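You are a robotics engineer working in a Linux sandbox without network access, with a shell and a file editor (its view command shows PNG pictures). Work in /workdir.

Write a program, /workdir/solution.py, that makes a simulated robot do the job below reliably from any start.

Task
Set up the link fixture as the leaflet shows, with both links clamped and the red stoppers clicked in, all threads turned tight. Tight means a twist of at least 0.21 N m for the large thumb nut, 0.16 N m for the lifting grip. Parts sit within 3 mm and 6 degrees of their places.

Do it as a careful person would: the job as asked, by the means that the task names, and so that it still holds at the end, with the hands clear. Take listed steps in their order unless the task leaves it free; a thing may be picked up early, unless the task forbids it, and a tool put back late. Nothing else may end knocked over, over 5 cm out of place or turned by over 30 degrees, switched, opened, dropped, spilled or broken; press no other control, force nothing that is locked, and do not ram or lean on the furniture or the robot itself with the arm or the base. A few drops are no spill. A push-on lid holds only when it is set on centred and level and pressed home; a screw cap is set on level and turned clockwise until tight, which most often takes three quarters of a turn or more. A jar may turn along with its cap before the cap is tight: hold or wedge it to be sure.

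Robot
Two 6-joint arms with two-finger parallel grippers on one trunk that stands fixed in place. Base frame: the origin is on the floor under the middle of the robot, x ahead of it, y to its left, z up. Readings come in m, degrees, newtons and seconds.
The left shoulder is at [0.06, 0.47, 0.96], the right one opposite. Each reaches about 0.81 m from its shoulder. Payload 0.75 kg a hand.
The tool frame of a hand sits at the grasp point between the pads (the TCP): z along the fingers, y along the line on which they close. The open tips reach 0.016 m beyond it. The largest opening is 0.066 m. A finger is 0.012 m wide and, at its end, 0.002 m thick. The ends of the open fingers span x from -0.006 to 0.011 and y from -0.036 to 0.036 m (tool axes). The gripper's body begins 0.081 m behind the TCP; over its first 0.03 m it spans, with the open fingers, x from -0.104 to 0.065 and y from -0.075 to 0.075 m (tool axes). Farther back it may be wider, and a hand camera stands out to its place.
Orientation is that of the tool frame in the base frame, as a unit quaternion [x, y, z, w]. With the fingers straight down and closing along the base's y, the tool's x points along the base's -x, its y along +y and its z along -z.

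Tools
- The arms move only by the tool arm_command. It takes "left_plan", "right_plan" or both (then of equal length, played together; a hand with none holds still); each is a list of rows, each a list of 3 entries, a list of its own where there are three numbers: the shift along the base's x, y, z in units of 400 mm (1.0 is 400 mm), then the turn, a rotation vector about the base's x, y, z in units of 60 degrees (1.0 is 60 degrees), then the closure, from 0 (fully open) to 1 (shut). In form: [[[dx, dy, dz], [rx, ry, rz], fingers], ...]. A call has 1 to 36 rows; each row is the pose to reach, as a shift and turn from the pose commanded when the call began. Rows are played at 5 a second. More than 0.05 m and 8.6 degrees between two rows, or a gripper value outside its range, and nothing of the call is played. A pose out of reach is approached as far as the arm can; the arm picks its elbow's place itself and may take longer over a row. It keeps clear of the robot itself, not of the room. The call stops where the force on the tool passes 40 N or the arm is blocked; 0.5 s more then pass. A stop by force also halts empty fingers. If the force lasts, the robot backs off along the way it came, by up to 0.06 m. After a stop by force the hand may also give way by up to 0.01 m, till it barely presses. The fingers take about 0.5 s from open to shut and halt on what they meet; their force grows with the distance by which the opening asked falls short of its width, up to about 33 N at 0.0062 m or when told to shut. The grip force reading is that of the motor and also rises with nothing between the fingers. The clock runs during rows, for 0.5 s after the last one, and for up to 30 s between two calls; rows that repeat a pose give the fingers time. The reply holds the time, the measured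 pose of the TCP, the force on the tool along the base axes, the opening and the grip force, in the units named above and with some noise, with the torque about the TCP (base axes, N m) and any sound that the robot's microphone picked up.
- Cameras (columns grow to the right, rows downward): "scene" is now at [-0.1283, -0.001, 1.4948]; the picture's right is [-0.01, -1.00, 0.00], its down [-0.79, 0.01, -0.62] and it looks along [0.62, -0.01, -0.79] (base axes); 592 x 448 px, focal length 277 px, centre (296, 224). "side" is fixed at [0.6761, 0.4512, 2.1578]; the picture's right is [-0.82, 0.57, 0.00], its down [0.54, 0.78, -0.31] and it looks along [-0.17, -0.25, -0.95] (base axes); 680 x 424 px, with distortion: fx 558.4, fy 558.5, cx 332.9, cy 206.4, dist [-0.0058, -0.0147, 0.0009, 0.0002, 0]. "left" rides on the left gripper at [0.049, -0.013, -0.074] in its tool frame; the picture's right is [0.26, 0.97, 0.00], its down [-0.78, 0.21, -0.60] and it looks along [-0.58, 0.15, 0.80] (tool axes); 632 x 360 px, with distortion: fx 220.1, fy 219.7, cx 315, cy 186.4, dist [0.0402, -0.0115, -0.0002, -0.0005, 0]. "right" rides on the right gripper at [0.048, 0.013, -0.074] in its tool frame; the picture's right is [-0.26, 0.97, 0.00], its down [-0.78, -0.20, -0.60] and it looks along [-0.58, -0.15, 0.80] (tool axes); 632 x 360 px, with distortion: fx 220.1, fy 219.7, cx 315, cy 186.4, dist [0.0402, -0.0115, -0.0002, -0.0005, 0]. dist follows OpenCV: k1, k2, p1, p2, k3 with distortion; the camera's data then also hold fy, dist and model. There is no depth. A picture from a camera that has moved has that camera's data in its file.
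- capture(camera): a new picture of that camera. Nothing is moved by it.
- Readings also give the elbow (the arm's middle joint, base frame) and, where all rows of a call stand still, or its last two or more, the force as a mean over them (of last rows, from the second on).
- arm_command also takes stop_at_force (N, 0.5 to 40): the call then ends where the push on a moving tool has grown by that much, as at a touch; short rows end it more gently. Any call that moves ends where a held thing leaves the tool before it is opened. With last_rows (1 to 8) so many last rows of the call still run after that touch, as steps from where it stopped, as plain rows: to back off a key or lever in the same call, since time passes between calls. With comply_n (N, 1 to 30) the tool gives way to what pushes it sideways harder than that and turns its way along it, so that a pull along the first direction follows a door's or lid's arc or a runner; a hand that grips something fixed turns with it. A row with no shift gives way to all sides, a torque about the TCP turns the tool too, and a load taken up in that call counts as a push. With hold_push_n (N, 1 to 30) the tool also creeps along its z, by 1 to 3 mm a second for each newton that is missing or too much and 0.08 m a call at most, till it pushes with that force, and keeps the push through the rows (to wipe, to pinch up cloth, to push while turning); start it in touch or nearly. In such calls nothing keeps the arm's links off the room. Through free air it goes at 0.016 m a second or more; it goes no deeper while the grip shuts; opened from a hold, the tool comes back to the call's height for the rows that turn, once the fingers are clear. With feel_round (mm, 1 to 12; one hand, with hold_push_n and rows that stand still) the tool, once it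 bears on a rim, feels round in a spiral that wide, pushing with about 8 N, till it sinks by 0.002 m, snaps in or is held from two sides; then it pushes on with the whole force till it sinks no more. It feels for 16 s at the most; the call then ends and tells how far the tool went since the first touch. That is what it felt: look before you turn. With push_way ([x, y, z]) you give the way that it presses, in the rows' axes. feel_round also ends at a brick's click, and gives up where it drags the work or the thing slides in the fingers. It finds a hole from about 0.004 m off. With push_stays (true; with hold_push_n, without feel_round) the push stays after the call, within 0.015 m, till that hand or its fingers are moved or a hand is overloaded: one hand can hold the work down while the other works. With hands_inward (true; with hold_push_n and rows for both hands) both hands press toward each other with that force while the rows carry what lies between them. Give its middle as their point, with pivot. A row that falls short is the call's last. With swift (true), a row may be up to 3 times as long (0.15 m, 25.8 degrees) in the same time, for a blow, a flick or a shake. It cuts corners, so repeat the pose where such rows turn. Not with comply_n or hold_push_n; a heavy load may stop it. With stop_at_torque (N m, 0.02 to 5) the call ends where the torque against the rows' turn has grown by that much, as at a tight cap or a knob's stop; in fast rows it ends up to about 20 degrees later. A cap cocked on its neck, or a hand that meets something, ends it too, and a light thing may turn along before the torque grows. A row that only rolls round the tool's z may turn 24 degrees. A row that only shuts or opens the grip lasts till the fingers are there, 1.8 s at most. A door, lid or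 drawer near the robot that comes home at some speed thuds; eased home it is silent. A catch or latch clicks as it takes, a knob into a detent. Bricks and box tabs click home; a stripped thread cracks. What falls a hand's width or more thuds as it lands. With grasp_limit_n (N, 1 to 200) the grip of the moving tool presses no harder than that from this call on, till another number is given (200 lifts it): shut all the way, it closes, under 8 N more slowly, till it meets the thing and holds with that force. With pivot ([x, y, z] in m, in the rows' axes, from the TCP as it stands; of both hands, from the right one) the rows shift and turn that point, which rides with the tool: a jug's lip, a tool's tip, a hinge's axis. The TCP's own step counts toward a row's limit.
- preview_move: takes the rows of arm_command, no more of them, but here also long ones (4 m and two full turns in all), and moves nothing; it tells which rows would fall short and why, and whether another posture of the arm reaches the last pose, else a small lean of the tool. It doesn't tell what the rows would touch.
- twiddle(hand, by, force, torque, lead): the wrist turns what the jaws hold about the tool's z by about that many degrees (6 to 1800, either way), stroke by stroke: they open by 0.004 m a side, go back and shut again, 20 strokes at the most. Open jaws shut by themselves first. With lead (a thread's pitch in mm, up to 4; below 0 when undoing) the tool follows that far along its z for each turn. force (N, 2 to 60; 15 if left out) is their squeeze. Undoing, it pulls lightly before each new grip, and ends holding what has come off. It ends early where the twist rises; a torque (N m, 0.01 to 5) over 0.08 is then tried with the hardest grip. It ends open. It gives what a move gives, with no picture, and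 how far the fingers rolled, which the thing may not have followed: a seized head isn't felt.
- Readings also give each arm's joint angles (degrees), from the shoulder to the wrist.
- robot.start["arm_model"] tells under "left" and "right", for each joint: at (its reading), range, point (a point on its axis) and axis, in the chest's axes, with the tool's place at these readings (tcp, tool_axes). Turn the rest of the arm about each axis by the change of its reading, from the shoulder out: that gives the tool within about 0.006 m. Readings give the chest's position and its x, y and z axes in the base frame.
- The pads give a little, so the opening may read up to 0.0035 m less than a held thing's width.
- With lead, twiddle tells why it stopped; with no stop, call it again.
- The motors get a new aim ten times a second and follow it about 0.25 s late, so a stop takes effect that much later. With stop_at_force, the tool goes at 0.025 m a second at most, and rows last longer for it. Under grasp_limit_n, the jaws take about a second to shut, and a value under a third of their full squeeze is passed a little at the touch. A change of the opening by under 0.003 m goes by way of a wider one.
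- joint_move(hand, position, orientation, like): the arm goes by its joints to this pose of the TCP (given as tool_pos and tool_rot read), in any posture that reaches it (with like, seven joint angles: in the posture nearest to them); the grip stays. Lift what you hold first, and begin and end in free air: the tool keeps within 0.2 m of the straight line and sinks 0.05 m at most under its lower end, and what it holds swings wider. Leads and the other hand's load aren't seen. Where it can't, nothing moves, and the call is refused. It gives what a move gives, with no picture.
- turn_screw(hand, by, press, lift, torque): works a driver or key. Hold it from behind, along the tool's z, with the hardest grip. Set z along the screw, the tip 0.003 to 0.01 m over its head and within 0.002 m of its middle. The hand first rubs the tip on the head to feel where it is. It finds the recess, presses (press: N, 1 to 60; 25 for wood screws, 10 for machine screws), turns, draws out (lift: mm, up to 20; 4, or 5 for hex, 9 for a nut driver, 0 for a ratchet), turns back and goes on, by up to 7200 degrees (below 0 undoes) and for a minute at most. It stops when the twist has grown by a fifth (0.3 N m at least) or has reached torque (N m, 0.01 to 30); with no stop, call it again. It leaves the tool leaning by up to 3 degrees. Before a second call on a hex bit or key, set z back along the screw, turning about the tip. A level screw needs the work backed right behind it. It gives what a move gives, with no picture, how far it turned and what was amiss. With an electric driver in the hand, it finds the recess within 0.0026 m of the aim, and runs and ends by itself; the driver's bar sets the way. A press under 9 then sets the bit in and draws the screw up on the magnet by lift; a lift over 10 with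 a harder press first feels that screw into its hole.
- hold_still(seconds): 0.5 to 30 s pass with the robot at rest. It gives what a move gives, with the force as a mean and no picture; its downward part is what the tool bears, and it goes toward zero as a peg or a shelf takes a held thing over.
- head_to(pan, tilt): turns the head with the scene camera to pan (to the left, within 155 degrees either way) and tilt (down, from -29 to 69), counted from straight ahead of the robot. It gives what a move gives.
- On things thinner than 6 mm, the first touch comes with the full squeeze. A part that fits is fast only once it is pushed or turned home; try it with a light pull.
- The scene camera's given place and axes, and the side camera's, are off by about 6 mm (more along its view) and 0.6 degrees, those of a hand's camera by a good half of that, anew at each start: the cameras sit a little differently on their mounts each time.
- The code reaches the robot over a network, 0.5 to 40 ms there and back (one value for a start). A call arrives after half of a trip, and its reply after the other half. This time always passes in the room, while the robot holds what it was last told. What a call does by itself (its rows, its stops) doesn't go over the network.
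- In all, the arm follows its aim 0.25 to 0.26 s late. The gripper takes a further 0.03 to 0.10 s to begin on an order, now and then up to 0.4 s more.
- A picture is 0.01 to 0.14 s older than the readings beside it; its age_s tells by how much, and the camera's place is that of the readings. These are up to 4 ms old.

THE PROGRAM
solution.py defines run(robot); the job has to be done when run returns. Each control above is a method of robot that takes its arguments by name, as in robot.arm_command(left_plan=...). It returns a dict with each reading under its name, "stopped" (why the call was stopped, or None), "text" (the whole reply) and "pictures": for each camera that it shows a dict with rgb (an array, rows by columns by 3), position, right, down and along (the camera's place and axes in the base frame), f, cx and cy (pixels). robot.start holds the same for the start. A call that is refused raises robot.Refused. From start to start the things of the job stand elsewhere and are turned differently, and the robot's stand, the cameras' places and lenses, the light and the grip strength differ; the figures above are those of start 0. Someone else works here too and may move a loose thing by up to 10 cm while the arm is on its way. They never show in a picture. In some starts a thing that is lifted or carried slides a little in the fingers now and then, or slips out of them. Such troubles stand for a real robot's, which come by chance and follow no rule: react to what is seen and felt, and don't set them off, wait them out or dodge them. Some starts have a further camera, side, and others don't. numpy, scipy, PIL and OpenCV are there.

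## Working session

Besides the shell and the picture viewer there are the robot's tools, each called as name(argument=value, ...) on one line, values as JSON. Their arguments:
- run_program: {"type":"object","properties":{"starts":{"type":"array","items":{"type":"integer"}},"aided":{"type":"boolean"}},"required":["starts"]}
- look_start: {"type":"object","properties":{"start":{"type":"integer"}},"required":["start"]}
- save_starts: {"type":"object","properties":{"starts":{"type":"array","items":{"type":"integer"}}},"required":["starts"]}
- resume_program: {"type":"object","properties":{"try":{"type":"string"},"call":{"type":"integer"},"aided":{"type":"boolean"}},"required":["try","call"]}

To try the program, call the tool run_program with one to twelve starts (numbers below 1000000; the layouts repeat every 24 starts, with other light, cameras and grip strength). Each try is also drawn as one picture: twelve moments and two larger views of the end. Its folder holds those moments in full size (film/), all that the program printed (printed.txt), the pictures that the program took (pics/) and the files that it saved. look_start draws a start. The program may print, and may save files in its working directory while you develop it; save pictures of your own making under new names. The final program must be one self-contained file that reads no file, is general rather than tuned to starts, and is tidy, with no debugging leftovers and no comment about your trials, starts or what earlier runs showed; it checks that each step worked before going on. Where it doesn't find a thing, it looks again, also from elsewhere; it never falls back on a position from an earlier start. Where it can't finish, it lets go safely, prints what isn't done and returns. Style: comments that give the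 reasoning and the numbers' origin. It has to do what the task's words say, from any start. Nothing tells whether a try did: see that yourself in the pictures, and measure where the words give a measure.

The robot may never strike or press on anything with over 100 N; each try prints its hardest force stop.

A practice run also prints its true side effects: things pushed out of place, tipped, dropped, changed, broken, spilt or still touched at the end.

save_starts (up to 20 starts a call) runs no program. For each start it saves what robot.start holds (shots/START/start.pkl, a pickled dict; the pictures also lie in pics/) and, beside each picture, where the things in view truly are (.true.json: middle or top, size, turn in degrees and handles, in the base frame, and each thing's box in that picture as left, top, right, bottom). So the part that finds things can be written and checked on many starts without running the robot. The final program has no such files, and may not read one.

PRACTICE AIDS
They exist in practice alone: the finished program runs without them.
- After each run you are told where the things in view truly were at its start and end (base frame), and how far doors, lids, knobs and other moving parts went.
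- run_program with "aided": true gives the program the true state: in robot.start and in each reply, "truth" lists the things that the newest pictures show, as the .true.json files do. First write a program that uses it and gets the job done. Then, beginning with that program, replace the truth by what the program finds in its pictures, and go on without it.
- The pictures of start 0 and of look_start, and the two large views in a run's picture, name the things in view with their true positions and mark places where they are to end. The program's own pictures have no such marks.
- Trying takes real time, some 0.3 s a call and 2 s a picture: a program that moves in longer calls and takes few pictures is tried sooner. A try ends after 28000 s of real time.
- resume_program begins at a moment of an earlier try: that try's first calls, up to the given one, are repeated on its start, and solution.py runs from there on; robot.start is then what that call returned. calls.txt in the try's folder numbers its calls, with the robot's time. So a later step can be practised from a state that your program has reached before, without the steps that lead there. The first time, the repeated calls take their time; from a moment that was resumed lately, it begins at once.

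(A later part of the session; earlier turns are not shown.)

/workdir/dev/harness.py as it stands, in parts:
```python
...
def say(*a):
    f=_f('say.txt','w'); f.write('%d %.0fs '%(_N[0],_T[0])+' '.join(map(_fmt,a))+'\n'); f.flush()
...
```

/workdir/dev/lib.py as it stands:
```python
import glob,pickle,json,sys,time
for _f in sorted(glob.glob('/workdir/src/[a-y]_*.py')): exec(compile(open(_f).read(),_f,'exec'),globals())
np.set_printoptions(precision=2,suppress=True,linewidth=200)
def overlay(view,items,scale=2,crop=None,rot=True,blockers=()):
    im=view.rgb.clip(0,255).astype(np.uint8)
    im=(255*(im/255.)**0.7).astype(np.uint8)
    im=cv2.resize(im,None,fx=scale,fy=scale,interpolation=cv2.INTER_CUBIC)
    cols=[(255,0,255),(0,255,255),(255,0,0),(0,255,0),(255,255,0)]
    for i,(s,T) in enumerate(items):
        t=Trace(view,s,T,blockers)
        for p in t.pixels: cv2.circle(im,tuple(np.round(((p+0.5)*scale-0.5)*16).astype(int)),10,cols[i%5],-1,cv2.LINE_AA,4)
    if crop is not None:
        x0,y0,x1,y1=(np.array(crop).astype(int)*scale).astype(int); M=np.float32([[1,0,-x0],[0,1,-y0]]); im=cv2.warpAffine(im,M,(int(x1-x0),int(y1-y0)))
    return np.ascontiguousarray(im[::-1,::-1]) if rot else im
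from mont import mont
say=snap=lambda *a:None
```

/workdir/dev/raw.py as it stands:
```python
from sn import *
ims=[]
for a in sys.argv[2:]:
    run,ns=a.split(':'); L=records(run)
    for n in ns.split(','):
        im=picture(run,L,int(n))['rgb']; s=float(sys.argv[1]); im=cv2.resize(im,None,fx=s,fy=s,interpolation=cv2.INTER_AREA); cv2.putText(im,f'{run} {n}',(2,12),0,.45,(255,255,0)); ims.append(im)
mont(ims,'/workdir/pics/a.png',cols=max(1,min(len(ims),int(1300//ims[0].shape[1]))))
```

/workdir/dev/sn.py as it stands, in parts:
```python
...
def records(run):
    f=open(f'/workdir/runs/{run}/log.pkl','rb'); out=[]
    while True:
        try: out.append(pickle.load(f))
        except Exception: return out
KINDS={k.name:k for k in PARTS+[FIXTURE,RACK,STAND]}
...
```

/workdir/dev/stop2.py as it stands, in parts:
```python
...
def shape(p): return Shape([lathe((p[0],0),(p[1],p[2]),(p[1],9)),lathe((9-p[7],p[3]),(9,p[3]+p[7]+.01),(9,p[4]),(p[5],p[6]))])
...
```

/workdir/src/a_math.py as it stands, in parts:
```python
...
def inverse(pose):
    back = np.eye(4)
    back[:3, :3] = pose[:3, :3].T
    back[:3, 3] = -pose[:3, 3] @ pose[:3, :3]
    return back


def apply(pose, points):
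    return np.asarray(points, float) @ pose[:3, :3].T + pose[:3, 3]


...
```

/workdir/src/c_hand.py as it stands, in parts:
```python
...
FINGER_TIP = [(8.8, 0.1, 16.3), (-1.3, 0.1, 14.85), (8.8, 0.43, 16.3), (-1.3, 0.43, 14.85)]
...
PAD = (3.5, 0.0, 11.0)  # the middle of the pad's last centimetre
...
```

run_program(starts=[67,69,70,71,77,78,80,82])

```text
start 67: the program ran to its end; ended at 3544 s after 1789 calls; force stops 0; side effects: none; picture: runs/025_start67/film.png
truly, at the start (base frame, m): locating pin middle [0.443, 0.422, 0.758], turned 5.0 degrees; locating pin middle [0.665, 0.186, 0.758], turned 117.0 degrees; locating pin middle [0.623, -0.074, 0.758], turned -46.0 degrees; locating pin middle [0.635, 0.136, 0.758], turned 166.0 degrees; heel post middle [0.399, 0.321, 0.766], turned 28.0 degrees; heel post middle [0.358, 0.349, 0.766], turned 81.0 degrees; datum ball pin middle [0.509, 0.462, 0.765], turned -14.0 degrees; setting block middle [0.563, -0.32, 0.752], turned -70.0 degrees; milled link middle [0.318, 0.177, 0.748], turned 147.0 degrees; fixture strap middle [0.312, -0.231, 0.746], turned -164.0 degrees; thick washer middle [0.335, -0.079, 0.758], turned -76.0 degrees; milled link middle [0.681, 0.266, 0.748], turned -106.0 degrees; fixture strap middle [0.574, -0.205, 0.746], turned 15.0 degrees; thick washer middle [0.348, -0.133, 0.758], turned -76.0 degrees; chip stopper middle [0.422, 0.214, 0.749], turned -92.0 degrees; chip stopper middle [0.345, 0.294, 0.749], turned -21.0 degrees
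truly, at the end (base frame, m): locating pin middle [0.457, -0.005, 0.767], turned -14.0 degrees; locating pin middle [0.457, -0.059, 0.767], turned 100.0 degrees; locating pin middle [0.457, 0.099, 0.767], turned 5.0 degrees; locating pin middle [0.457, 0.045, 0.767], turned 169.0 degrees; heel post middle [0.538, -0.032, 0.775], turned -44.0 degrees; heel post middle [0.538, 0.072, 0.775], turned 48.0 degrees; datum ball pin middle [0.474, -0.427, 0.749], turned 75.0 degrees; setting block middle [0.558, 0.138, 0.775], turned 90.0 degrees; milled link middle [0.457, -0.033, 0.783], turned 90.0 degrees; fixture strap middle [0.498, 0.072, 0.797], turned -90.0 degrees; milled link middle [0.456, 0.072, 0.783], turned -90.0 degrees; fixture strap middle [0.498, -0.032, 0.797], turned -90.0 degrees; thick washer middle [0.353, -0.121, 0.758], turned -77.0 degrees; chip stopper middle [0.442, -0.107, 0.766], turned -80.0 degrees; chip stopper middle [0.442, 0.147, 0.766], turned 1.0 degrees; large thumb nut middle [0.326, 0.046, 0.748], turned 28.0 degrees

start 69: the program ran to its end; ended at 2738 s after 1308 calls; force stops 0; side effects: fx ball on the floor; picture: runs/025_start69/film.png
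truly, at the start (base frame, m): locating pin middle [0.646, 0.339, 0.758], turned 128.0 degrees; locating pin middle [0.58, 0.206, 0.758], turned 175.0 degrees; locating pin middle [0.361, -0.027, 0.758], turned 83.0 degrees; locating pin middle [0.356, 0.111, 0.758], turned 38.0 degrees; heel post middle [0.542, 0.205, 0.766], turned -14.0 degrees; heel post middle [0.347, 0.366, 0.766], turned -104.0 degrees; datum ball pin middle [0.5, 0.196, 0.765], turned 174.0 degrees; setting block middle [0.33, -0.409, 0.752], turned 53.0 degrees; milled link middle [0.381, 0.284, 0.748], turned 72.0 degrees; fixture strap middle [0.686, -0.267, 0.746], turned 95.0 degrees; thick washer middle [0.353, -0.188, 0.758], turned -86.0 degrees; milled link middle [0.338, 0.46, 0.748], turned -55.0 degrees; fixture strap middle [0.559, -0.265, 0.746], turned -94.0 degrees; thick washer middle [0.357, -0.244, 0.758], turned -86.0 degrees; chip stopper middle [0.628, 0.107, 0.749], turned -107.0 degrees; chip stopper middle [0.65, 0.222, 0.749], turned -120.0 degrees
truly, at the end (base frame, m): locating pin middle [0.457, 0.044, 0.767], turned 101.0 degrees; locating pin middle [0.457, 0.099, 0.767], turned 147.0 degrees; locating pin middle [0.456, -0.005, 0.767], turned 78.0 degrees; locating pin middle [0.455, -0.059, 0.767], turned 27.0 degrees; heel post middle [0.537, -0.033, 0.775], turned -102.0 degrees; heel post middle [0.538, 0.071, 0.775], turned -19.0 degrees; datum ball pin middle [0.319, -0.133, 0.009], turned 87.0 degrees; setting block middle [0.558, 0.137, 0.775], turned 89.0 degrees; milled link middle [0.455, -0.032, 0.783], turned 90.0 degrees; fixture strap middle [0.498, 0.071, 0.797], turned -91.0 degrees; thick washer middle [0.498, -0.033, 0.805], turned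 -87.0 degrees; milled link middle [0.457, 0.071, 0.783], turned 89.0 degrees; fixture strap middle [0.497, -0.033, 0.797], turned -90.0 degrees; thick washer middle [0.499, 0.071, 0.806], turned 46.0 degrees; chip stopper middle [0.442, 0.147, 0.766], turned 142.0 degrees; chip stopper middle [0.44, -0.107, 0.766], turned -150.0 degrees

start 70: the program ran to its end; ended at 2418 s after 1146 calls; force stops 0; side effects: none; picture: runs/025_start70/film.png
truly, at the start (base frame, m): locating pin middle [0.437, 0.251, 0.758], turned -21.0 degrees; locating pin middle [0.465, 0.429, 0.758], turned 139.0 degrees; locating pin middle [0.684, 0.299, 0.758], turned -58.0 degrees; locating pin middle [0.437, 0.356, 0.758], turned 151.0 degrees; heel post middle [0.37, 0.265, 0.766], turned 66.0 degrees; heel post middle [0.369, 0.07, 0.766], turned -26.0 degrees; datum ball pin middle [0.371, 0.199, 0.765], turned -154.0 degrees; setting block middle [0.684, -0.321, 0.752], turned 99.0 degrees; milled link middle [0.642, 0.458, 0.748], turned -174.0 degrees; fixture strap middle [0.588, -0.248, 0.746], turned -86.0 degrees; thick washer middle [0.441, -0.205, 0.758], turned -97.0 degrees; milled link middle [0.387, 0.344, 0.748], turned -84.0 degrees; fixture strap middle [0.619, -0.431, 0.746], turned -106.0 degrees; thick washer middle [0.434, -0.26, 0.758], turned -97.0 degrees; chip stopper middle [0.673, 0.399, 0.749], turned 145.0 degrees; chip stopper middle [0.712, 0.222, 0.749], turned -25.0 degrees
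truly, at the end (base frame, m): locating pin middle [0.507, -0.059, 0.767], turned -11.0 degrees; locating pin middle [0.507, 0.045, 0.767], turned 100.0 degrees; locating pin middle [0.507, -0.005, 0.767], turned -82.0 degrees; locating pin middle [0.507, 0.099, 0.767], turned 134.0 degrees; heel post middle [0.588, 0.072, 0.775], turned 122.0 degrees; heel post middle [0.588, -0.032, 0.775], turned -57.0 degrees; datum ball pin middle [0.462, -0.015, 0.76], turned 174.0 degrees; setting block middle [0.608, 0.138, 0.775], turned -91.0 degrees; milled link middle [0.507, -0.033, 0.783], turned 90.0 degrees; fixture strap middle [0.588, -0.248, 0.746], turned -86.0 degrees; thick washer middle [0.441, -0.205, 0.758], turned -97.0 degrees; milled link middle [0.538, 0.187, 0.764], turned -121.0 degrees; fixture strap middle [0.619, -0.431, 0.746], turned -106.0 degrees; thick washer middle [0.434, -0.26, 0.758], turned -97.0 degrees; chip stopper middle [0.492, 0.147, 0.766], turned 112.0 degrees; chip stopper middle [0.384, 0.145, 0.749], turned 149.0 degrees

start 71: the program ran to its end; ended at 2052 s after 1004 calls; force stops 0; side effects: none; picture: runs/025_start71/film.png
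truly, at the start (base frame, m): locating pin middle [0.438, 0.16, 0.758], turned -73.0 degrees; locating pin middle [0.368, 0.165, 0.758], turned -63.0 degrees; locating pin middle [0.43, 0.081, 0.758], turned -7.0 degrees; locating pin middle [0.395, 0.394, 0.758], turned 2.0 degrees; heel post middle [0.372, 0.211, 0.766], turned 179.0 degrees; heel post middle [0.712, 0.328, 0.766], turned -5.0 degrees; datum ball pin middle [0.706, 0.176, 0.765], turned -16.0 degrees; setting block middle [0.601, -0.325, 0.752], turned -175.0 degrees; milled link middle [0.439, 0.242, 0.748], turned 90.0 degrees; fixture strap middle [0.384, -0.26, 0.746], turned 20.0 degrees; thick washer middle [0.515, -0.226, 0.758], turned -93.0 degrees; milled link middle [0.465, 0.481, 0.748], turned 33.0 degrees; fixture strap middle [0.407, -0.42, 0.746], turned -71.0 degrees; thick washer middle [0.513, -0.282, 0.758], turned -93.0 degrees; chip stopper middle [0.614, 0.438, 0.749], turned -40.0 degrees; chip stopper middle [0.547, 0.203, 0.749], turned -64.0 degrees
truly, at the end (base frame, m): locating pin middle [0.506, 0.044, 0.767], turned -77.0 degrees; locating pin middle [0.506, 0.098, 0.767], turned 118.0 degrees; locating pin middle [0.506, -0.006, 0.767], turned 33.0 degrees; heel post middle [0.586, -0.033, 0.775], turned 111.0 degrees; heel post middle [0.587, 0.071, 0.775], turned 1.0 degrees; datum ball pin middle [0.69, 0.093, 0.749], turned 46.0 degrees; setting block middle [0.608, 0.136, 0.775], turned 90.0 degrees; milled link middle [0.507, 0.071, 0.783], turned 90.0 degrees; fixture strap middle [0.547, -0.033, 0.797], turned -90.0 degrees; thick washer middle [0.549, -0.032, 0.805], turned -58.0 degrees; milled link middle [0.506, -0.033, 0.783], turned -90.0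 degrees; fixture strap middle [0.548, 0.072, 0.797], turned -91.0 degrees; thick washer middle [0.55, 0.071, 0.805], turned -91.0 degrees; chip stopper middle [0.49, -0.107, 0.766], turned -122.0 degrees; chip stopper middle [0.492, 0.147, 0.766], turned -73.0 degrees; large thumb nut middle [0.548, -0.033, 0.816], turned 132.0 degrees

start 77: the program ran to its end; ended at 1602 s after 755 calls; force stops 0; side effects: fx ball on the floor; picture: runs/025_start77/film.png
truly, at the start (base frame, m): locating pin middle [0.464, 0.408, 0.758], turned 62.0 degrees; locating pin middle [0.428, 0.211, 0.758], turned -8.0 degrees; locating pin middle [0.438, 0.078, 0.758], turned 91.0 degrees; locating pin middle [0.639, 0.195, 0.758], turned 114.0 degrees; heel post middle [0.462, 0.341, 0.766], turned 128.0 degrees; heel post middle [0.493, 0.503, 0.766], turned 47.0 degrees; datum ball pin middle [0.429, 0.117, 0.765], turned -179.0 degrees; setting block middle [0.502, -0.339, 0.752], turned -59.0 degrees; milled link middle [0.37, -0.032, 0.748], turned 11.0 degrees; fixture strap middle [0.557, -0.451, 0.746], turned 103.0 degrees; thick washer middle [0.533, -0.205, 0.758], turned -85.0 degrees; milled link middle [0.374, 0.209, 0.748], turned -107.0 degrees; fixture strap middle [0.393, -0.28, 0.746], turned -132.0 degrees; thick washer middle [0.537, -0.261, 0.758], turned -85.0 degrees; chip stopper middle [0.49, 0.204, 0.749], turned 107.0 degrees; chip stopper middle [0.432, 0.16, 0.749], turned -142.0 degrees
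truly, at the end (base frame, m): locating pin middle [0.507, 0.099, 0.767], turned 35.0 degrees; locating pin middle [0.507, 0.045, 0.767], turned -22.0 degrees; locating pin middle [0.507, -0.005, 0.767], turned 107.0 degrees; locating pin middle [0.507, -0.059, 0.767], turned 101.0 degrees; heel post middle [0.588, -0.032, 0.775], turned 22.0 degrees; heel post middle [0.588, 0.072, 0.775], turned 68.0 degrees; datum ball pin middle [0.192, 0.215, 0.009], turned 148.0 degrees; setting block middle [0.608, 0.138, 0.775], turned -90.0 degrees; milled link middle [0.507, -0.032, 0.783], turned 91.0 degrees; fixture strap middle [0.604, -0.168, 0.746], turned 129.0 degrees; thick washer middle [0.533, -0.205, 0.758], turned -85.0 degrees; milled link middle [0.506, 0.072, 0.783], turned -90.0 degrees; fixture strap middle [0.437, -0.229, 0.746], turned 88.0 degrees; thick washer middle [0.537, -0.261, 0.758], turned -85.0 degrees; chip stopper middle [0.492, -0.107, 0.766], turned -48.0 degrees; chip stopper middle [0.492, 0.147, 0.766], turned 116.0 degrees

start 78: the program ran to its end; ended at 2101 s after 1092 calls; force stops 0; side effects: none; picture: runs/025_start78/film.png
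truly, at the start (base frame, m): locating pin middle [0.358, 0.368, 0.758], turned 81.0 degrees; locating pin middle [0.689, 0.437, 0.758], turned -108.0 degrees; locating pin middle [0.437, 0.334, 0.758], turned -66.0 degrees; locating pin middle [0.555, 0.204, 0.749], turned 9.0 degrees; heel post middle [0.351, 0.089, 0.766], turned -35.0 degrees; heel post middle [0.402, 0.035, 0.766], turned -35.0 degrees; datum ball pin middle [0.674, 0.1, 0.765], turned 44.0 degrees; setting block middle [0.431, -0.278, 0.752], turned 26.0 degrees; milled link middle [0.41, 0.228, 0.748], turned 76.0 degrees; fixture strap middle [0.397, -0.191, 0.746], turned -80.0 degrees; thick washer middle [0.493, -0.201, 0.758], turned -91.0 degrees; milled link middle [0.424, 0.436, 0.748], turned 1.0 degrees; fixture strap middle [0.579, -0.29, 0.746], turned -131.0 degrees; thick washer middle [0.492, -0.257, 0.758], turned -91.0 degrees; chip stopper middle [0.39, 0.307, 0.749], turned 119.0 degrees; chip stopper middle [0.616, 0.205, 0.749], turned 58.0 degrees
truly, at the end (base frame, m): locating pin middle [0.505, -0.005, 0.767], turned -159.0 degrees; locating pin middle [0.505, 0.045, 0.767], turned -80.0 degrees; locating pin middle [0.506, 0.098, 0.767], turned -124.0 degrees; heel post middle [0.585, -0.033, 0.775], turned -77.0 degrees; heel post middle [0.587, 0.071, 0.775], turned 16.0 degrees; datum ball pin middle [0.605, -0.103, 0.774], turned 43.0 degrees; setting block middle [0.607, 0.137, 0.775], turned 89.0 degrees; milled link middle [0.506, 0.071, 0.783], turned 89.0 degrees; fixture strap middle [0.548, 0.071, 0.797], turned -91.0 degrees; thick washer middle [0.548, -0.032, 0.805], turned -93.0 degrees; milled link middle [0.504, -0.033, 0.783], turned -91.0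 degrees; fixture strap middle [0.546, -0.033, 0.797], turned -91.0 degrees; thick washer middle [0.549, 0.071, 0.806], turned -145.0 degrees; chip stopper middle [0.491, 0.147, 0.766], turned 112.0 degrees; chip stopper middle [0.489, -0.107, 0.766], turned 8.0 degrees; large thumb nut middle [0.547, -0.033, 0.816], turned -65.0 degrees

start 80: the program ran to its end; ended at 1780 s after 821 calls; force stops 0; side effects: fx strap0 on the floor; picture: runs/025_start80/film.png
truly, at the start (base frame, m): locating pin middle [0.618, 0.419, 0.758], turned -60.0 degrees; locating pin middle [0.684, 0.417, 0.758], turned 8.0 degrees; locating pin middle [0.449, 0.396, 0.758], turned 55.0 degrees; locating pin middle [0.68, 0.163, 0.758], turned -27.0 degrees; heel post middle [0.712, 0.23, 0.766], turned 8.0 degrees; heel post middle [0.466, 0.443, 0.766], turned -151.0 degrees; datum ball pin middle [0.394, 0.437, 0.765], turned -34.0 degrees; setting block middle [0.384, -0.072, 0.752], turned 95.0 degrees; milled link middle [0.4, 0.337, 0.748], turned -15.0 degrees; fixture strap middle [0.374, 0.212, 0.746], turned -166.0 degrees; thick washer middle [0.457, 0.016, 0.758], turned -103.0 degrees; milled link middle [0.376, 0.546, 0.748], turned 65.0 degrees; fixture strap middle [0.608, -0.112, 0.746], turned -46.0 degrees; thick washer middle [0.444, -0.038, 0.758], turned -103.0 degrees; chip stopper middle [0.412, 0.271, 0.749], turned 50.0 degrees; chip stopper middle [0.546, 0.625, 0.749], turned -53.0 degrees
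truly, at the end (base frame, m): locating pin middle [0.507, 0.141, 0.767], turned -101.0 degrees; locating pin middle [0.507, 0.195, 0.767], turned -8.0 degrees; locating pin middle [0.507, 0.245, 0.767], turned 36.0 degrees; locating pin middle [0.507, 0.299, 0.767], turned -44.0 degrees; heel post middle [0.588, 0.272, 0.775], turned 19.0 degrees; heel post middle [0.588, 0.168, 0.775], turned -148.0 degrees; datum ball pin middle [0.608, 0.098, 0.774], turned 3.0 degrees; setting block middle [0.608, 0.338, 0.775], turned 90.0 degrees; milled link middle [0.507, 0.168, 0.783], turned -91.0 degrees; fixture strap middle [0.324, 0.212, 0.006], turned -159.0 degrees; thick washer middle [0.463, 0.031, 0.758], turned -106.0 degrees; milled link middle [0.507, 0.271, 0.783], turned -90.0 degrees; fixture strap middle [0.549, 0.168, 0.797], turned -90.0 degrees; thick washer middle [0.45, -0.023, 0.758], turned -116.0 degrees; chip stopper middle [0.492, 0.347, 0.766], turned 124.0 degrees; chip stopper middle [0.492, 0.093, 0.766], turned -111.0 degrees

start 82: the program ran to its end; ended at 2356 s after 1104 calls; force stops 0; side effects: none; picture: runs/025_start82/film.png
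truly, at the start (base frame, m): locating pin middle [0.518, 0.204, 0.758], turned -149.0 degrees; locating pin middle [0.442, 0.16, 0.758], turned 11.0 degrees; locating pin middle [0.384, 0.164, 0.758], turned 165.0 degrees; locating pin middle [0.437, 0.434, 0.758], turned 32.0 degrees; heel post middle [0.376, 0.268, 0.766], turned 81.0 degrees; heel post middle [0.361, 0.112, 0.766], turned -121.0 degrees; datum ball pin middle [0.514, 0.427, 0.765], turned 86.0 degrees; setting block middle [0.424, -0.279, 0.752], turned -45.0 degrees; milled link middle [0.43, 0.235, 0.748], turned -90.0 degrees; fixture strap middle [0.393, 0.037, 0.746], turned 113.0 degrees; thick washer middle [0.501, -0.198, 0.758], turned -78.0 degrees; milled link middle [0.439, 0.353, 0.748], turned 144.0 degrees; fixture strap middle [0.644, -0.209, 0.746], turned 135.0 degrees; thick washer middle [0.513, -0.253, 0.758], turned -78.0 degrees; chip stopper middle [0.691, 0.303, 0.749], turned 115.0 degrees; chip stopper middle [0.613, 0.437, 0.749], turned -37.0 degrees
truly, at the end (base frame, m): locating pin middle [0.507, -0.005, 0.767], turned -169.0 degrees; locating pin middle [0.507, 0.045, 0.767], turned 10.0 degrees; locating pin middle [0.507, -0.059, 0.767], turned 128.0 degrees; locating pin middle [0.507, 0.099, 0.767], turned -9.0 degrees; heel post middle [0.588, 0.072, 0.775], turned 56.0 degrees; heel post middle [0.588, -0.032, 0.775], turned -170.0 degrees; datum ball pin middle [0.404, -0.077, 0.749], turned -16.0 degrees; setting block middle [0.393, -0.049, 0.76], turned -34.0 degrees; milled link middle [0.506, -0.032, 0.783], turned -90.0 degrees; fixture strap middle [0.393, 0.037, 0.746], turned 113.0 degrees; thick washer middle [0.501, -0.198, 0.758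], turned -78.0 degrees; milled link middle [0.429, -0.05, 0.782], turned 162.0 degrees; fixture strap middle [0.644, -0.209, 0.746], turned 135.0 degrees; thick washer middle [0.513, -0.253, 0.758], turned -78.0 degrees; chip stopper middle [0.492, -0.107, 0.766], turned 55.0 degrees; chip stopper middle [0.492, 0.147, 0.766], turned -75.0 degrees
```

```bash
cd /workdir; cat > dev/dr.py <<'E'
import sys,re
for run in sys.argv[1:]:
    print('##',run); out=''
    for l in open(f'/workdir/runs/{run}/say.txt'):
        w=l.rstrip().split(' ',2)
        if len(w)<3: continue
        n,t=w[0],w[2]; t=re.sub(r'(\d{2,})\.\d+',r'\1',t).replace('datum ball pin','ball').replace('setting ','').replace('red ','').replace('thumb ','').replace('lifting ','').replace('locating ','')
        if t.startswith('DROP'): out+=f'\n{n} D'+t[4:].rsplit(' ',2)[0]+']'
        elif t.startswith('found'): out+=' F'+t[5:].rsplit('[',1)[0].rsplit(' ',2)[0]
        elif t.startswith('inspect'): out+=' i'
        elif t.startswith('gone'): out+=' gone:'+t.split()[1]
        elif t.startswith('TROUBLE') and 'drill' not in t: out+=f'\n  {n} T '+t[8:][-42:]
        elif t.startswith(('GAVEUP','CRASH')): out+=f'\n  {n} '+t[:50]
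        elif t.startswith('NOTE') and t.split()[1] in('tipped','towed','aside','plate'): out+=' '+t.split()[1]
    print(out.strip('\n'))
E
python dev/dr.py 025_start67 025_start69 025_start70 025_start71 | cut -c1-210
```

```text
## 025_start67
  205 T the block isn't where it should be i F block [623 -360 753] 0.70 i F block [622 -360 753] 0.69
246 D block [537 123] i F block [484 80 775] 0.31
264 D block [533 122] i F block [481 87 779] 27
316 D ball [427 -25] i F ball [307 8.1 749] 89
350 D ball [460 -190] i i i i i F ball [544 4.8 789] 0.03 i i i i i i F ball [544 4.8 789] 0.02
  528 T the ball isn't where it should be i i i i i i F ball [544 4.3 788] 0.03
  622 T the ball isn't where it should be i i i i i i i i i i i i i i i i i
  833 GAVEUP no ball was found towed i F link [617 398 748] 0.25
940 D link [607 341] i F link [613 399 748] 0.22
976 D strap [417 -108] gone:washer gone:washer i F strap [332 -195 751] 90 F washer [398 -276 743] 0.06 i F washer [396 -276 744] 0.01
1000 D strap [434 -273] gone:washer i F strap [417 -200 751] 89
1018 D strap [353 -246] i F strap [351 -247 751] 90 i F strap [351 -247 751] 89
1042 D strap [355 -246] i F strap [362 -260 745] 0.13
1060 D strap [542 -128] i F strap [548 -166 758] 14
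1078 D strap [511 -102] i F strap [496 -172 746] 0.81
1146 D strap [500 78] i F strap [371 96 752] 90 i F strap [371 96 751] 90 tipped i F strap [369 150 745] 0.86 i i F washer [460 -418 744] 0.07 i i i i i i
  1339 T the fingers didn't close on the washer gone:grip i F grip [488 -468 754] 82 F washer [464 -417 744] 0.12 i i i i i i i F ball [354 71 764] 0.23 i i
  1460 T the washer isn't where it should be i F washer [464 -417 744] 0.13 i i i i i i i i
  1576 T the washer isn't where it should be i i i i i i i i i i i i i i i i i
  1789 GAVEUP no washer was found
## 025_start69
257 D ball [535 -69] i F ball [442 6.9 788] 0.02
275 D ball [505 -40] i i i i i i i i i i i i i i i F ball [544 -1.0 789] 0.01
489 D grip [443 10] gone:ball i i i i i i i i i i i i i i i i i i
  711 GAVEUP no ball was found
750 D stopper [447 150] i F stopper [494 115 772] 90
785 D stopper [451 105] i F stopper [487 60 772] 179 i F stopper [487 60 772] 179
920 D strap [619 -148] gone:nut i F strap [666 -224 746] 0.23 F nut [698 -179 748] 0.27
938 D strap [543 -62] i F strap [616 -140 746] 0.27
956 D strap [420 40] i F strap [462 11 797] 2.07
974 D strap [351 .08] i F strap [352 1.1 745] 0.85 F grip [510 46 775] 82 i F strap [352 .72 745] 0.74 i F grip [510 47 775] 84
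1005 D strap [393 23] i F strap [367 8.8 751] 90 tipped i F strap [362 -10 746] 0.34
1051 D strap [440 38] i F strap [366 18 746] 0.51
1071 D strap [442 43] i F strap [401 25 752] 88 tipped i F strap [329 10 745] 0.29
1299 D nut [500 72] i F nut [542 39 770] 0.45
  1308 GAVEUP no nut was within reach
  1308 GAVEUP no grip was within reach
  1308 GAVEUP no grip was within reach
## 025_start70
  199 T the block isn't where it should be i F block [409 80 752] 0.27 i F block [409 80 752] 0.37
223 D block [502 110] i i F block [423 -9.1 752] 89 i F block [423 -8.9 752] 89
304 D block [372 -18] i F block [372 -19 752] 89
359 D ball [576 -74] i i i i i i i i i i i i i i i i i F ball [484 -140 772] 92
  579 T the ball isn't where it should be i i i i i i i i i i i i i i i i i
  796 GAVEUP no ball was found
806 D stopper [501 -108] i F stopper [613 40 773] 179 i F stopper [613 41 772] 179
  826 T the stopper isn't where it should be i F stopper [613 41 772] 179
  846 T the fingers didn't get round the stopper i F stopper [613 40 773] 179
865 D stopper [480 -72] i F stopper [599 30 773] 179 i F stopper [600 31 772] 179
  895 T the fingers didn't get round the stopper i F stopper [599 30 773] 179
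  919 T the fingers didn't get round the stopper i F stopper [599 30 773] 179
  941 T the fingers didn't get round the stopper i F stopper [600 30 772] 179
  961 T the fingers didn't get round the stopper i F stopper [600 30 772] 179
  983 T the fingers didn't get round the stopper i F stopper [600 30 772] 179
  1006 T the fingers didn't get round the stopper i F stopper [600 30 772] 179
  1027 T the fingers didn't get round the stopper i F stopper [600 30 772] 179
  1054 GAVEUP the fingers didn't get round the stopper
1125 D link [513 81] i F link [543 183 763] 21 F ball [469 -2.0 766] 0.19 i F link [543 183 763] 21 i
  1146 GAVEUP no link was within reach
## 025_start71
  114 T he held thing left the tool; the commanded i F pin [347 158 748] 90 i F pin [347 157 748] 90
257 D block [392 -95] i F block [464 -155 752] 0.41
275 D block [416 -111] i F block [471 -185 752] 90
330 D ball [607 59] i F ball [682 92 748] 90
  338 GAVEUP no ball was within reach
399 D link [383 26] i F link [402 63 747] 0.06
480 D strap [385 -81] i F strap [382 -69 743] 0.75 i F strap [382 -70 744] 1.61
542 D washer [542 12] i F washer [540 -59 765] 0.24 plate
```

```bash
cd /workdir; python dev/dr.py 025_start77 025_start78 025_start80 025_start82 | cut -c1-210
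```

```text
## 025_start77
224 D block [499 100] gone:ball gone:stopper i F block [411 154 752] 89 F ball [436 210 749] 90 i F block [411 154 752] 89 i F ball [436 210 748] 90 aside
  254 T  held thing left the tool; the commanded p gone:ball i F link [494 281 747] 0.18 F ball [438 175 748] 91 i F link [493 281 747] 0.41 F stopper [420 431 749] 90
297 D ball [402 -78] i F ball [552 59 787] 0.08 i i i i i i i i i
  417 GAVEUP no ball was found
427 D stopper [507 -100] i F stopper [395 -178 749] 90 i F stopper [400 -183 749] 90
518 D link [392 -36] i F link [374 -47 757] 90 tipped i F link [400 -80 757] 89 tipped i F link [382 -66 747] 0.18 F ball [500 73 788] 0.02 towed i F link [414 357 747] 0.16
620 D link [444 339] i F link [413 369 747] 0.59
657 D strap [517 -73] gone:grip i F strap [454 -225 746] 179 i F strap [454 -225 746] 179 F grip [506 -137 765] 0.17
681 D strap [573 -436] i F strap [565 -452 746] 0.20
699 D strap [593 -380] i F strap [590 -381 746] 0.71 i F strap [590 -381 746] 0.82
723 D strap [594 -379] i F strap [588 -381 746] 0.90
741 D strap [569 -84] gone:nut gone:grip i F nut [647 -187 748] 0.53 F strap [620 -164 746] 179 i F nut [647 -187 748] 0.45
  755 GAVEUP no strap was within reach
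## 025_start78
  142 T the pin isn't where it should be i F pin [340 -31 748] 90
371 D link [502 -35] i F link [465 -1.6 770] 0.29
428 D strap [560 -169] i F strap [582 -260 746] 0.97
463 D strap [416 -68] i F strap [403 -163 745] 0.45
481 D strap [412 -66] i F strap [401 -166 745] 0.66
499 D strap [411 -67] i F strap [399 -166 745] 0.58
517 D strap [380 90] i F strap [377 88 745] 0.98 i F strap [377 88 745] 0.19
542 D strap [536 82] i F strap [424 69 758] 15
560 D strap [451 70] i F strap [421 67 758] 14
632 D nut [540 -20] i i F nut [524 92 813] 0.04 i plate plate plate i i i i i i i i
  892 GAVEUP no nut was found plate
1003 D grip [515 125] i F grip [406 47 753] 83 i F grip [405 47 753] 83
## 025_start80
315 D link [470 265] i F link [419 327 747] 0.35
333 D link [458 283] i F link [406 315 747] 0.35
387 D strap [446 189] i F strap [414 207 745] 0.50
405 D strap [468 194] i F strap [440 204 745] 0.78
423 D strap [500 186] i F strap [456 189 745] 0.80 towed i
456 D strap [404 -117] i F strap [420 -109 745] 1.45 i i i i i i i i i
581 D strap [493 30] gone:washer gone:washer i F strap [438 -70 745] 1.10 F washer [463 48 740] 0.09 i i gone:washer i i i i i i i i i i i i i i i
  821 GAVEUP no strap was found
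## 025_start82
  181 T the block isn't where it should be i F block [483 -325 752] 0.76 i F block [483 -325 752] 0.93
205 D block [425 -61] i F block [422 -63 752] 0.88 i F block [422 -63 752] 1.11
246 D block [499 41] i i F block [412 -11 752] 0.19
  268 T the fingers didn't close on the block i F block [418 -8.2 752] 0.15
  298 T the block isn't where it should be i i i i F block [403 -24 757] 90
  381 T the block isn't where it should be i i i i i i i i i i i i i i i i i
  598 GAVEUP no block was found
  615 T the ball isn't where it should be i i i i i F block [391 -43 751] 0.14 i i i i gone:block i F ball [549 44 789] 0.03 i i i i i gone:ball i i
  829 GAVEUP no ball was found
904 D link [497 91] i F link [517 137 770] 0.38
922 D link [496 46] i F link [514 87 780] 89
  942 T the fingers didn't get round the link i F link [517 85 780] 89
  962 T the fingers didn't get round the link i F link [517 85 780] 89 tipped i i i F block [379 -62 756] 90 i i i gone:block i F ball [554 47 788] 0.02 gone:ball i i
  1104 GAVEUP no link was found
```

```bash
cd /workdir/dev; export OMP_NUM_THREADS=1; cat > sl2.py <<'E'
from sn import *
import re,collections
N=collections.Counter(); D=collections.Counter(); S=collections.defaultdict(list); per=[]
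for d in sorted(glob.glob('/workdir/runs/02[0125]_*')):
    run=d.split('/')[-1]; L=[l for l in records(run) if l.get('snap')=='held']; T=open(d+'/say.txt').read().split('\n'); k=None; ns=nd=0
    for l in T:
        w=l.split()
        if len(w)<3 or not w[0].isdigit(): continue
        n=int(w[0])
        if w[2]=='closed':
            h=[s for s in L if s['n']==n+1]
            if h: h0=h[0]; k=h0['items'][0][0]; N[k]+=1
        if w[2]=='SLID':
            h=[s for s in L if s['n']==n][0]; m=KINDS[k].shape.middle
            a=apply(h['tool']@inverse(h0['tool'])@h0['items'][0][1],m); b=apply(h['items'][0][1],m); S[k].append(round(float((b-a)[2]),1)); ns+=1
        if w[2]=='TROUBLE' and 'drill' not in l and ('left the tool' in l or 'slipped' in l): D[k]+=1; nd+=1
    per.append(f'{run[-2:]}:{ns}/{nd}')
for k in N: print(k,N[k],'drops',D[k],sorted(S[k]))
print(*per)
E
python sl2.py; awk '$1>=876 && $1<=895' ../runs/025_start70/say.txt | grep -v offer | cut -c1-100
```

```text
lifting grip 49 drops 0 [-0.3, 0.4]
red stopper 63 drops 0 [-1.9, 1.5, 2.7]
locating pin 100 drops 2 [-4.3, -2.9, -1.4, 1.4, 4.0]
heel post 59 drops 2 [-17.2, -3.1, -0.7]
setting block 54 drops 1 []
datum ball pin 43 drops 0 [-13.8, -0.0, 1.5]
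link 75 drops 1 [-3.2, -1.7, -0.9, 0.3, 0.6, 3.7]
strap 101 drops 7 [-7.7, -4.6, -0.6, -0.4, -0.0, 0.3, 4.9]
washer 35 drops 0 [0.3]
thumb nut 41 drops 0 []
25:0/0 31:0/0 37:0/0 43:0/0 26:1/1 28:1/0 33:0/0 36:1/0 38:3/0 40:0/3 44:0/1 49:3/1 24:1/0 27:1/1 35:7/2 39:3/0 41:0/0 42:1/1 55:1/0 61:2/1 67:1/0 69:2/0 70:0/0 71:0/1 77:1/1 78:0/0 80:0/0 82:1/0
881 1746s inspect [599.8 30.3] ['datum ball pin', 'red stopper']
881 1746s found red stopper [600.2 31.0 772.7] 179.90 179.65 [1.5 1.3]
881 1746s == red stopper 20.10 [('right', 130.0), ('left', 50.0)] [600.2 31.0 772.7]
885 1777s refit 0.69 0.69 [-.17 -.19 .19]
887 1781s refit 0.66 0.65 [-.39 -.14 .94]
888 1782s miss [2.6 .81 5.1] [-.33 -1.1 -.05] 10.90
888 1782s NOTE again [1.1 2.5 5.1]
890 1785s refit 0.66 0.65 [-.32 -.64 .40]
891 1786s miss [1.3 .40 4.8] [.64 2.5 .72] 2.00
891 1786s NOTE again [.57 1.3 4.8]
893 1789s refit 0.64 0.64 [.10 -.02 .13]
894 1790s miss [.44 1.1 2.6] [.51 -1.3 .31] 3.70
894 1790s NOTE again [-.55 1.1 2.6]
895 1793s TROUBLE the fingers didn't get round the red stopper
```

```bash
cd /workdir/dev; export OMP_NUM_THREADS=1; cat > sl3.py <<'E'
from sn import *
rows=[]
for d in sorted(glob.glob('/workdir/runs/02[012]_*')+glob.glob('/workdir/runs/025_*')):
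    run=d.split('/')[-1]; A=records(run); L=[l for l in A if l.get('snap')=='held']; C={l['n']:l for l in A if 'name' in l}; T=open(d+'/say.txt').read().split('\n')
    drill={int(l.split()[0]) for l in T if ' DROP ' in l}
    for l in T:
        w=l.split()
        if len(w)>2 and w[2]=='closed':
            n=int(w[0]); h=[s for s in L if s['n']==n+1]
            if not h or n+4 in drill or n+3 not in C: continue
            h=h[0]; k,p=h['items'][0]; side=h['side']; t=inverse(p)@h['tool']
            dr=[m for m in range(n+2,n+6) if m in C and 'left the tool' in str(C[m]['r'].get('stopped'))]
            if k!='strap' and not dr: continue
            tip=apply(t,FINGER_TIP)[:,2].min(); lean=np.degrees(np.arctan2(-h['tool'][2,0],-h['tool'][2,2]))
            c=C[dr[0] if dr else n+3]; R=np.array([r[0]+r[1] for r in c['kw'][side+'_plan']]); v=np.linalg.norm(np.diff(R[:,:3],axis=0),axis=1).max()*400
            rows.append((bool(dr),run[-2:],k[:5],side[0],round(lean),'tip %.1f x %.0f'%(tip,apply(t,PAD)[0]),'F',C[n]['r'][side+'_grip_force'],'v',round(v),len(R),c['r']['stopped'][11:17] if dr else ''))
for r in sorted(rows,reverse=True)[:14]: print(*r)
ok=[r for r in rows if not r[0]]; print(len(ok)); print('lean',np.percentile([r[4] for r in ok],[10,50,90]),'tip',np.percentile([float(r[5].split()[1]) for r in ok],[10,50,90]),'F',np.percentile([r[7] for r in ok],[10,50,90]),'v',np.percentile([r[9] for r in ok],[10,50,90]))
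E
python sl3.py
```

```text
True 77 link l 48 tip 2.2 x -26 F 23.2 v 43 21 row 9 
True 71 locat l 30 tip 15.5 x 0 F 26.4 v 29 22 row 11
True 61 strap l 31 tip 0.7 x 1 F 24.1 v 25 22 row 13
True 49 heel  l 26 tip 22.2 x 0 F 33.4 v 29 25 row 14
True 44 strap r 42 tip 1.8 x -1 F 33.1 v 22 31 row 3 
True 42 strap r 30 tip 2.2 x 0 F 30.9 v 24 31 row 14
True 40 strap r 16 tip 2.3 x -0 F 24.9 v 41 22 row 22
True 40 strap l 40 tip 1.9 x -16 F 25.1 v 7 6 row 6 
True 40 heel  l 26 tip 22.4 x -0 F 24.9 v 41 22 row 9 
True 35 setti l 21 tip 5.3 x 0 F 22.8 v 7 6 row 6 
True 35 locat l 16 tip 17.2 x 0 F 23.3 v 35 25 row 2 
True 27 strap r 15 tip 2.2 x -0 F 21.8 v 32 21 row 12
True 26 strap l 35 tip 1.1 x -15 F 28.2 v 35 27 row 2 
False 80 strap l 30 tip 1.6 x 0 F 25.8 v 46 16 
62
lean [10.  25.5 40. ] tip [0.51 2.4  3.99] F [22.11 29.6  32.99] v [23.1 30.  41. ]
```

```bash
cd /workdir/dev; export OMP_NUM_THREADS=1; rm -f ../pics/a.png; grep -h -E " found (datum|washer \[46|thumb)" ../runs/025_start{67,70,78,77}/say.txt | cut -c1-90 | awk '{print $1,$(NF-6),$(NF-5),$(NF-4),$(NF-3),$(NF-1)}' | tr '\n' ';'; python sn.py 60 2 025_start67:1335-,324-,528 025_start70:1139 025_start78:646
```

```text
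324 [307.5 8.1 749.0] 89.85 [1.0;435 [544.9 4.8 789.2] 0.03 [.83;525 [544.5 4.8 789.1] 0.02 [.79;619 [544.6 4.3 788.9] 0.03 [.81;1293 [460.5 -418.4 744.4] 0.07 [1.0;1347 [464.7 -417.7 744.2] 0.12 [1.1;1443 [354.9 71.5 764.9] 0.23 [.91;1468 [464.5 -417.3 744.4] 0.13 [1.0;576 [484.7 -140.0 772.9] 92.09 [1.0;1133 [469.6 -2.0 766.3] 0.19 [1.0;646 [524.7 92.4 813.0] 0.04 [1.0;232 [436.0 210.6 749.6] 90.66 [1.2;244 [436.3 210.6 748.6] 90.25 [1.2;262 [438.6 175.0 748.3] 91.74 [1.1;306 [552.8 59.2 787.2] 0.08 [.91;578 [500.9 73.2 788.9] 0.02 [.79;749 [647.3 -187.0 748.2] 0.53 [1.7;755 [647.1 -187.2 748.5] 0.45 [1.8;
```

View /workdir/pics/a.png

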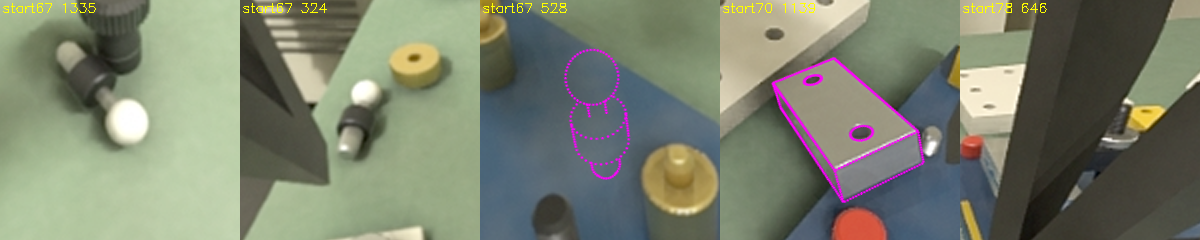

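```bash
cd /workdir; grep " found " runs/02[0-5]_*/say.txt | grep -v -E "datum|024_" | sed 's/runs.//; s/.say.txt//' | awk '{m=$(NF-1); gsub(/\[/,"",m); if (m+0<1.15) print $1,$4,$5,$(NF-6),$(NF-5),$(NF-4),$(NF-3),m}' | cut -c1-80;  grep " found " runs/02[0-5]_*/say.txt | wc -l; awk '$1>=632 && $1<=660' runs/025_start78/say.txt | grep -E "inspect|offer" | cut -c1-90 | sort -k11 -n -r | head -8; grep -h "inspect" runs/025_start78/say.txt | awk '$1>640 && $1<900 {printf "%s %s %s; ",$1,$4,$5}'
```

```text
023_start27:535 washer [379.1 [379.1 -209.3 749.6] 0.12 .81
023_start27:545 washer [402.7 [402.7 -136.3 747.9] 0.04 .81
025_start67:990 washer [396.8 [396.8 -276.6 744.6] 0.01 1.0
025_start67:1293 washer [460.5 [460.5 -418.4 744.4] 0.07 1.0
025_start67:1347 washer [464.7 [464.7 -417.7 744.2] 0.12 1.1
025_start67:1468 washer [464.5 [464.5 -417.3 744.4] 0.13 1.0
025_start69:1079 strap [401.4 [401.4 25.5 752.0] 88.71 1.1
025_start77:671 lifting grip [506.3 -137.0 765.5] 0.17 .78
025_start78:646 thumb nut [524.7 92.4 813.0] 0.04 1.0
025_start80:590 strap [438.0 [438.0 -70.9 745.6] 1.10 1.0
025_start80:590 washer [463.7 [463.7 48.6 740.6] 0.09 .83
025_start82:261 setting block [412.9 -11.0 752.7] 0.19 .92
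025_start82:277 setting block [418.9 -8.2 752.2] 0.15 1.0
025_start82:377 setting block [403.4 -24.8 757.0] 90.30 .82
025_start82:702 setting block [391.5 -43.4 751.9] 0.14 .93
025_start82:1065 setting block [379.2 -62.8 756.3] 90.28 .89
197
646 1186s offer thumb nut [522.0 92.4 805.5] -0.00 0.33 0.49 0.61
646 1186s offer thumb nut [534.1 94.6 812.1] -1.00 0.39 0.47 0.66
646 1186s offer thumb nut [519.8 80.0 812.2] -1.00 0.46 0.43 0.96
646 1186s offer thumb nut [469.0 70.2 756.4] 0.00 0.39 0.40 0.82
646 1186s offer thumb nut [524.7 92.4 813.0] 1.00 0.62 0.39 0.99
646 1186s offer thumb nut [470.3 63.5 755.2] -0.00 0.39 0.39 0.85
646 1186s offer thumb nut [511.1 71.3 811.9] 1.00 0.51 0.38 1.00
646 1186s offer thumb nut [466.9 46.4 754.3] 0.00 0.34 0.38 0.95
646 [388.1 -31.5]; 653 [524.7 92.4]; 847 [709.0 -392.0]; 854 [859.0 343.0]; 860 [634.0 151.0]; 866 [802.0 358.0]; 873 [770.5 -101.0]; 880 [310.0 374.5]; 886 [542.6 30.6]; 892 [562.8 323.9]; 
```

```bash
cd /workdir/dev; export OMP_NUM_THREADS=1; rm -f ../pics/a.png; python raw.py 1 025_start78:642,644
```

```text
(no output)
```

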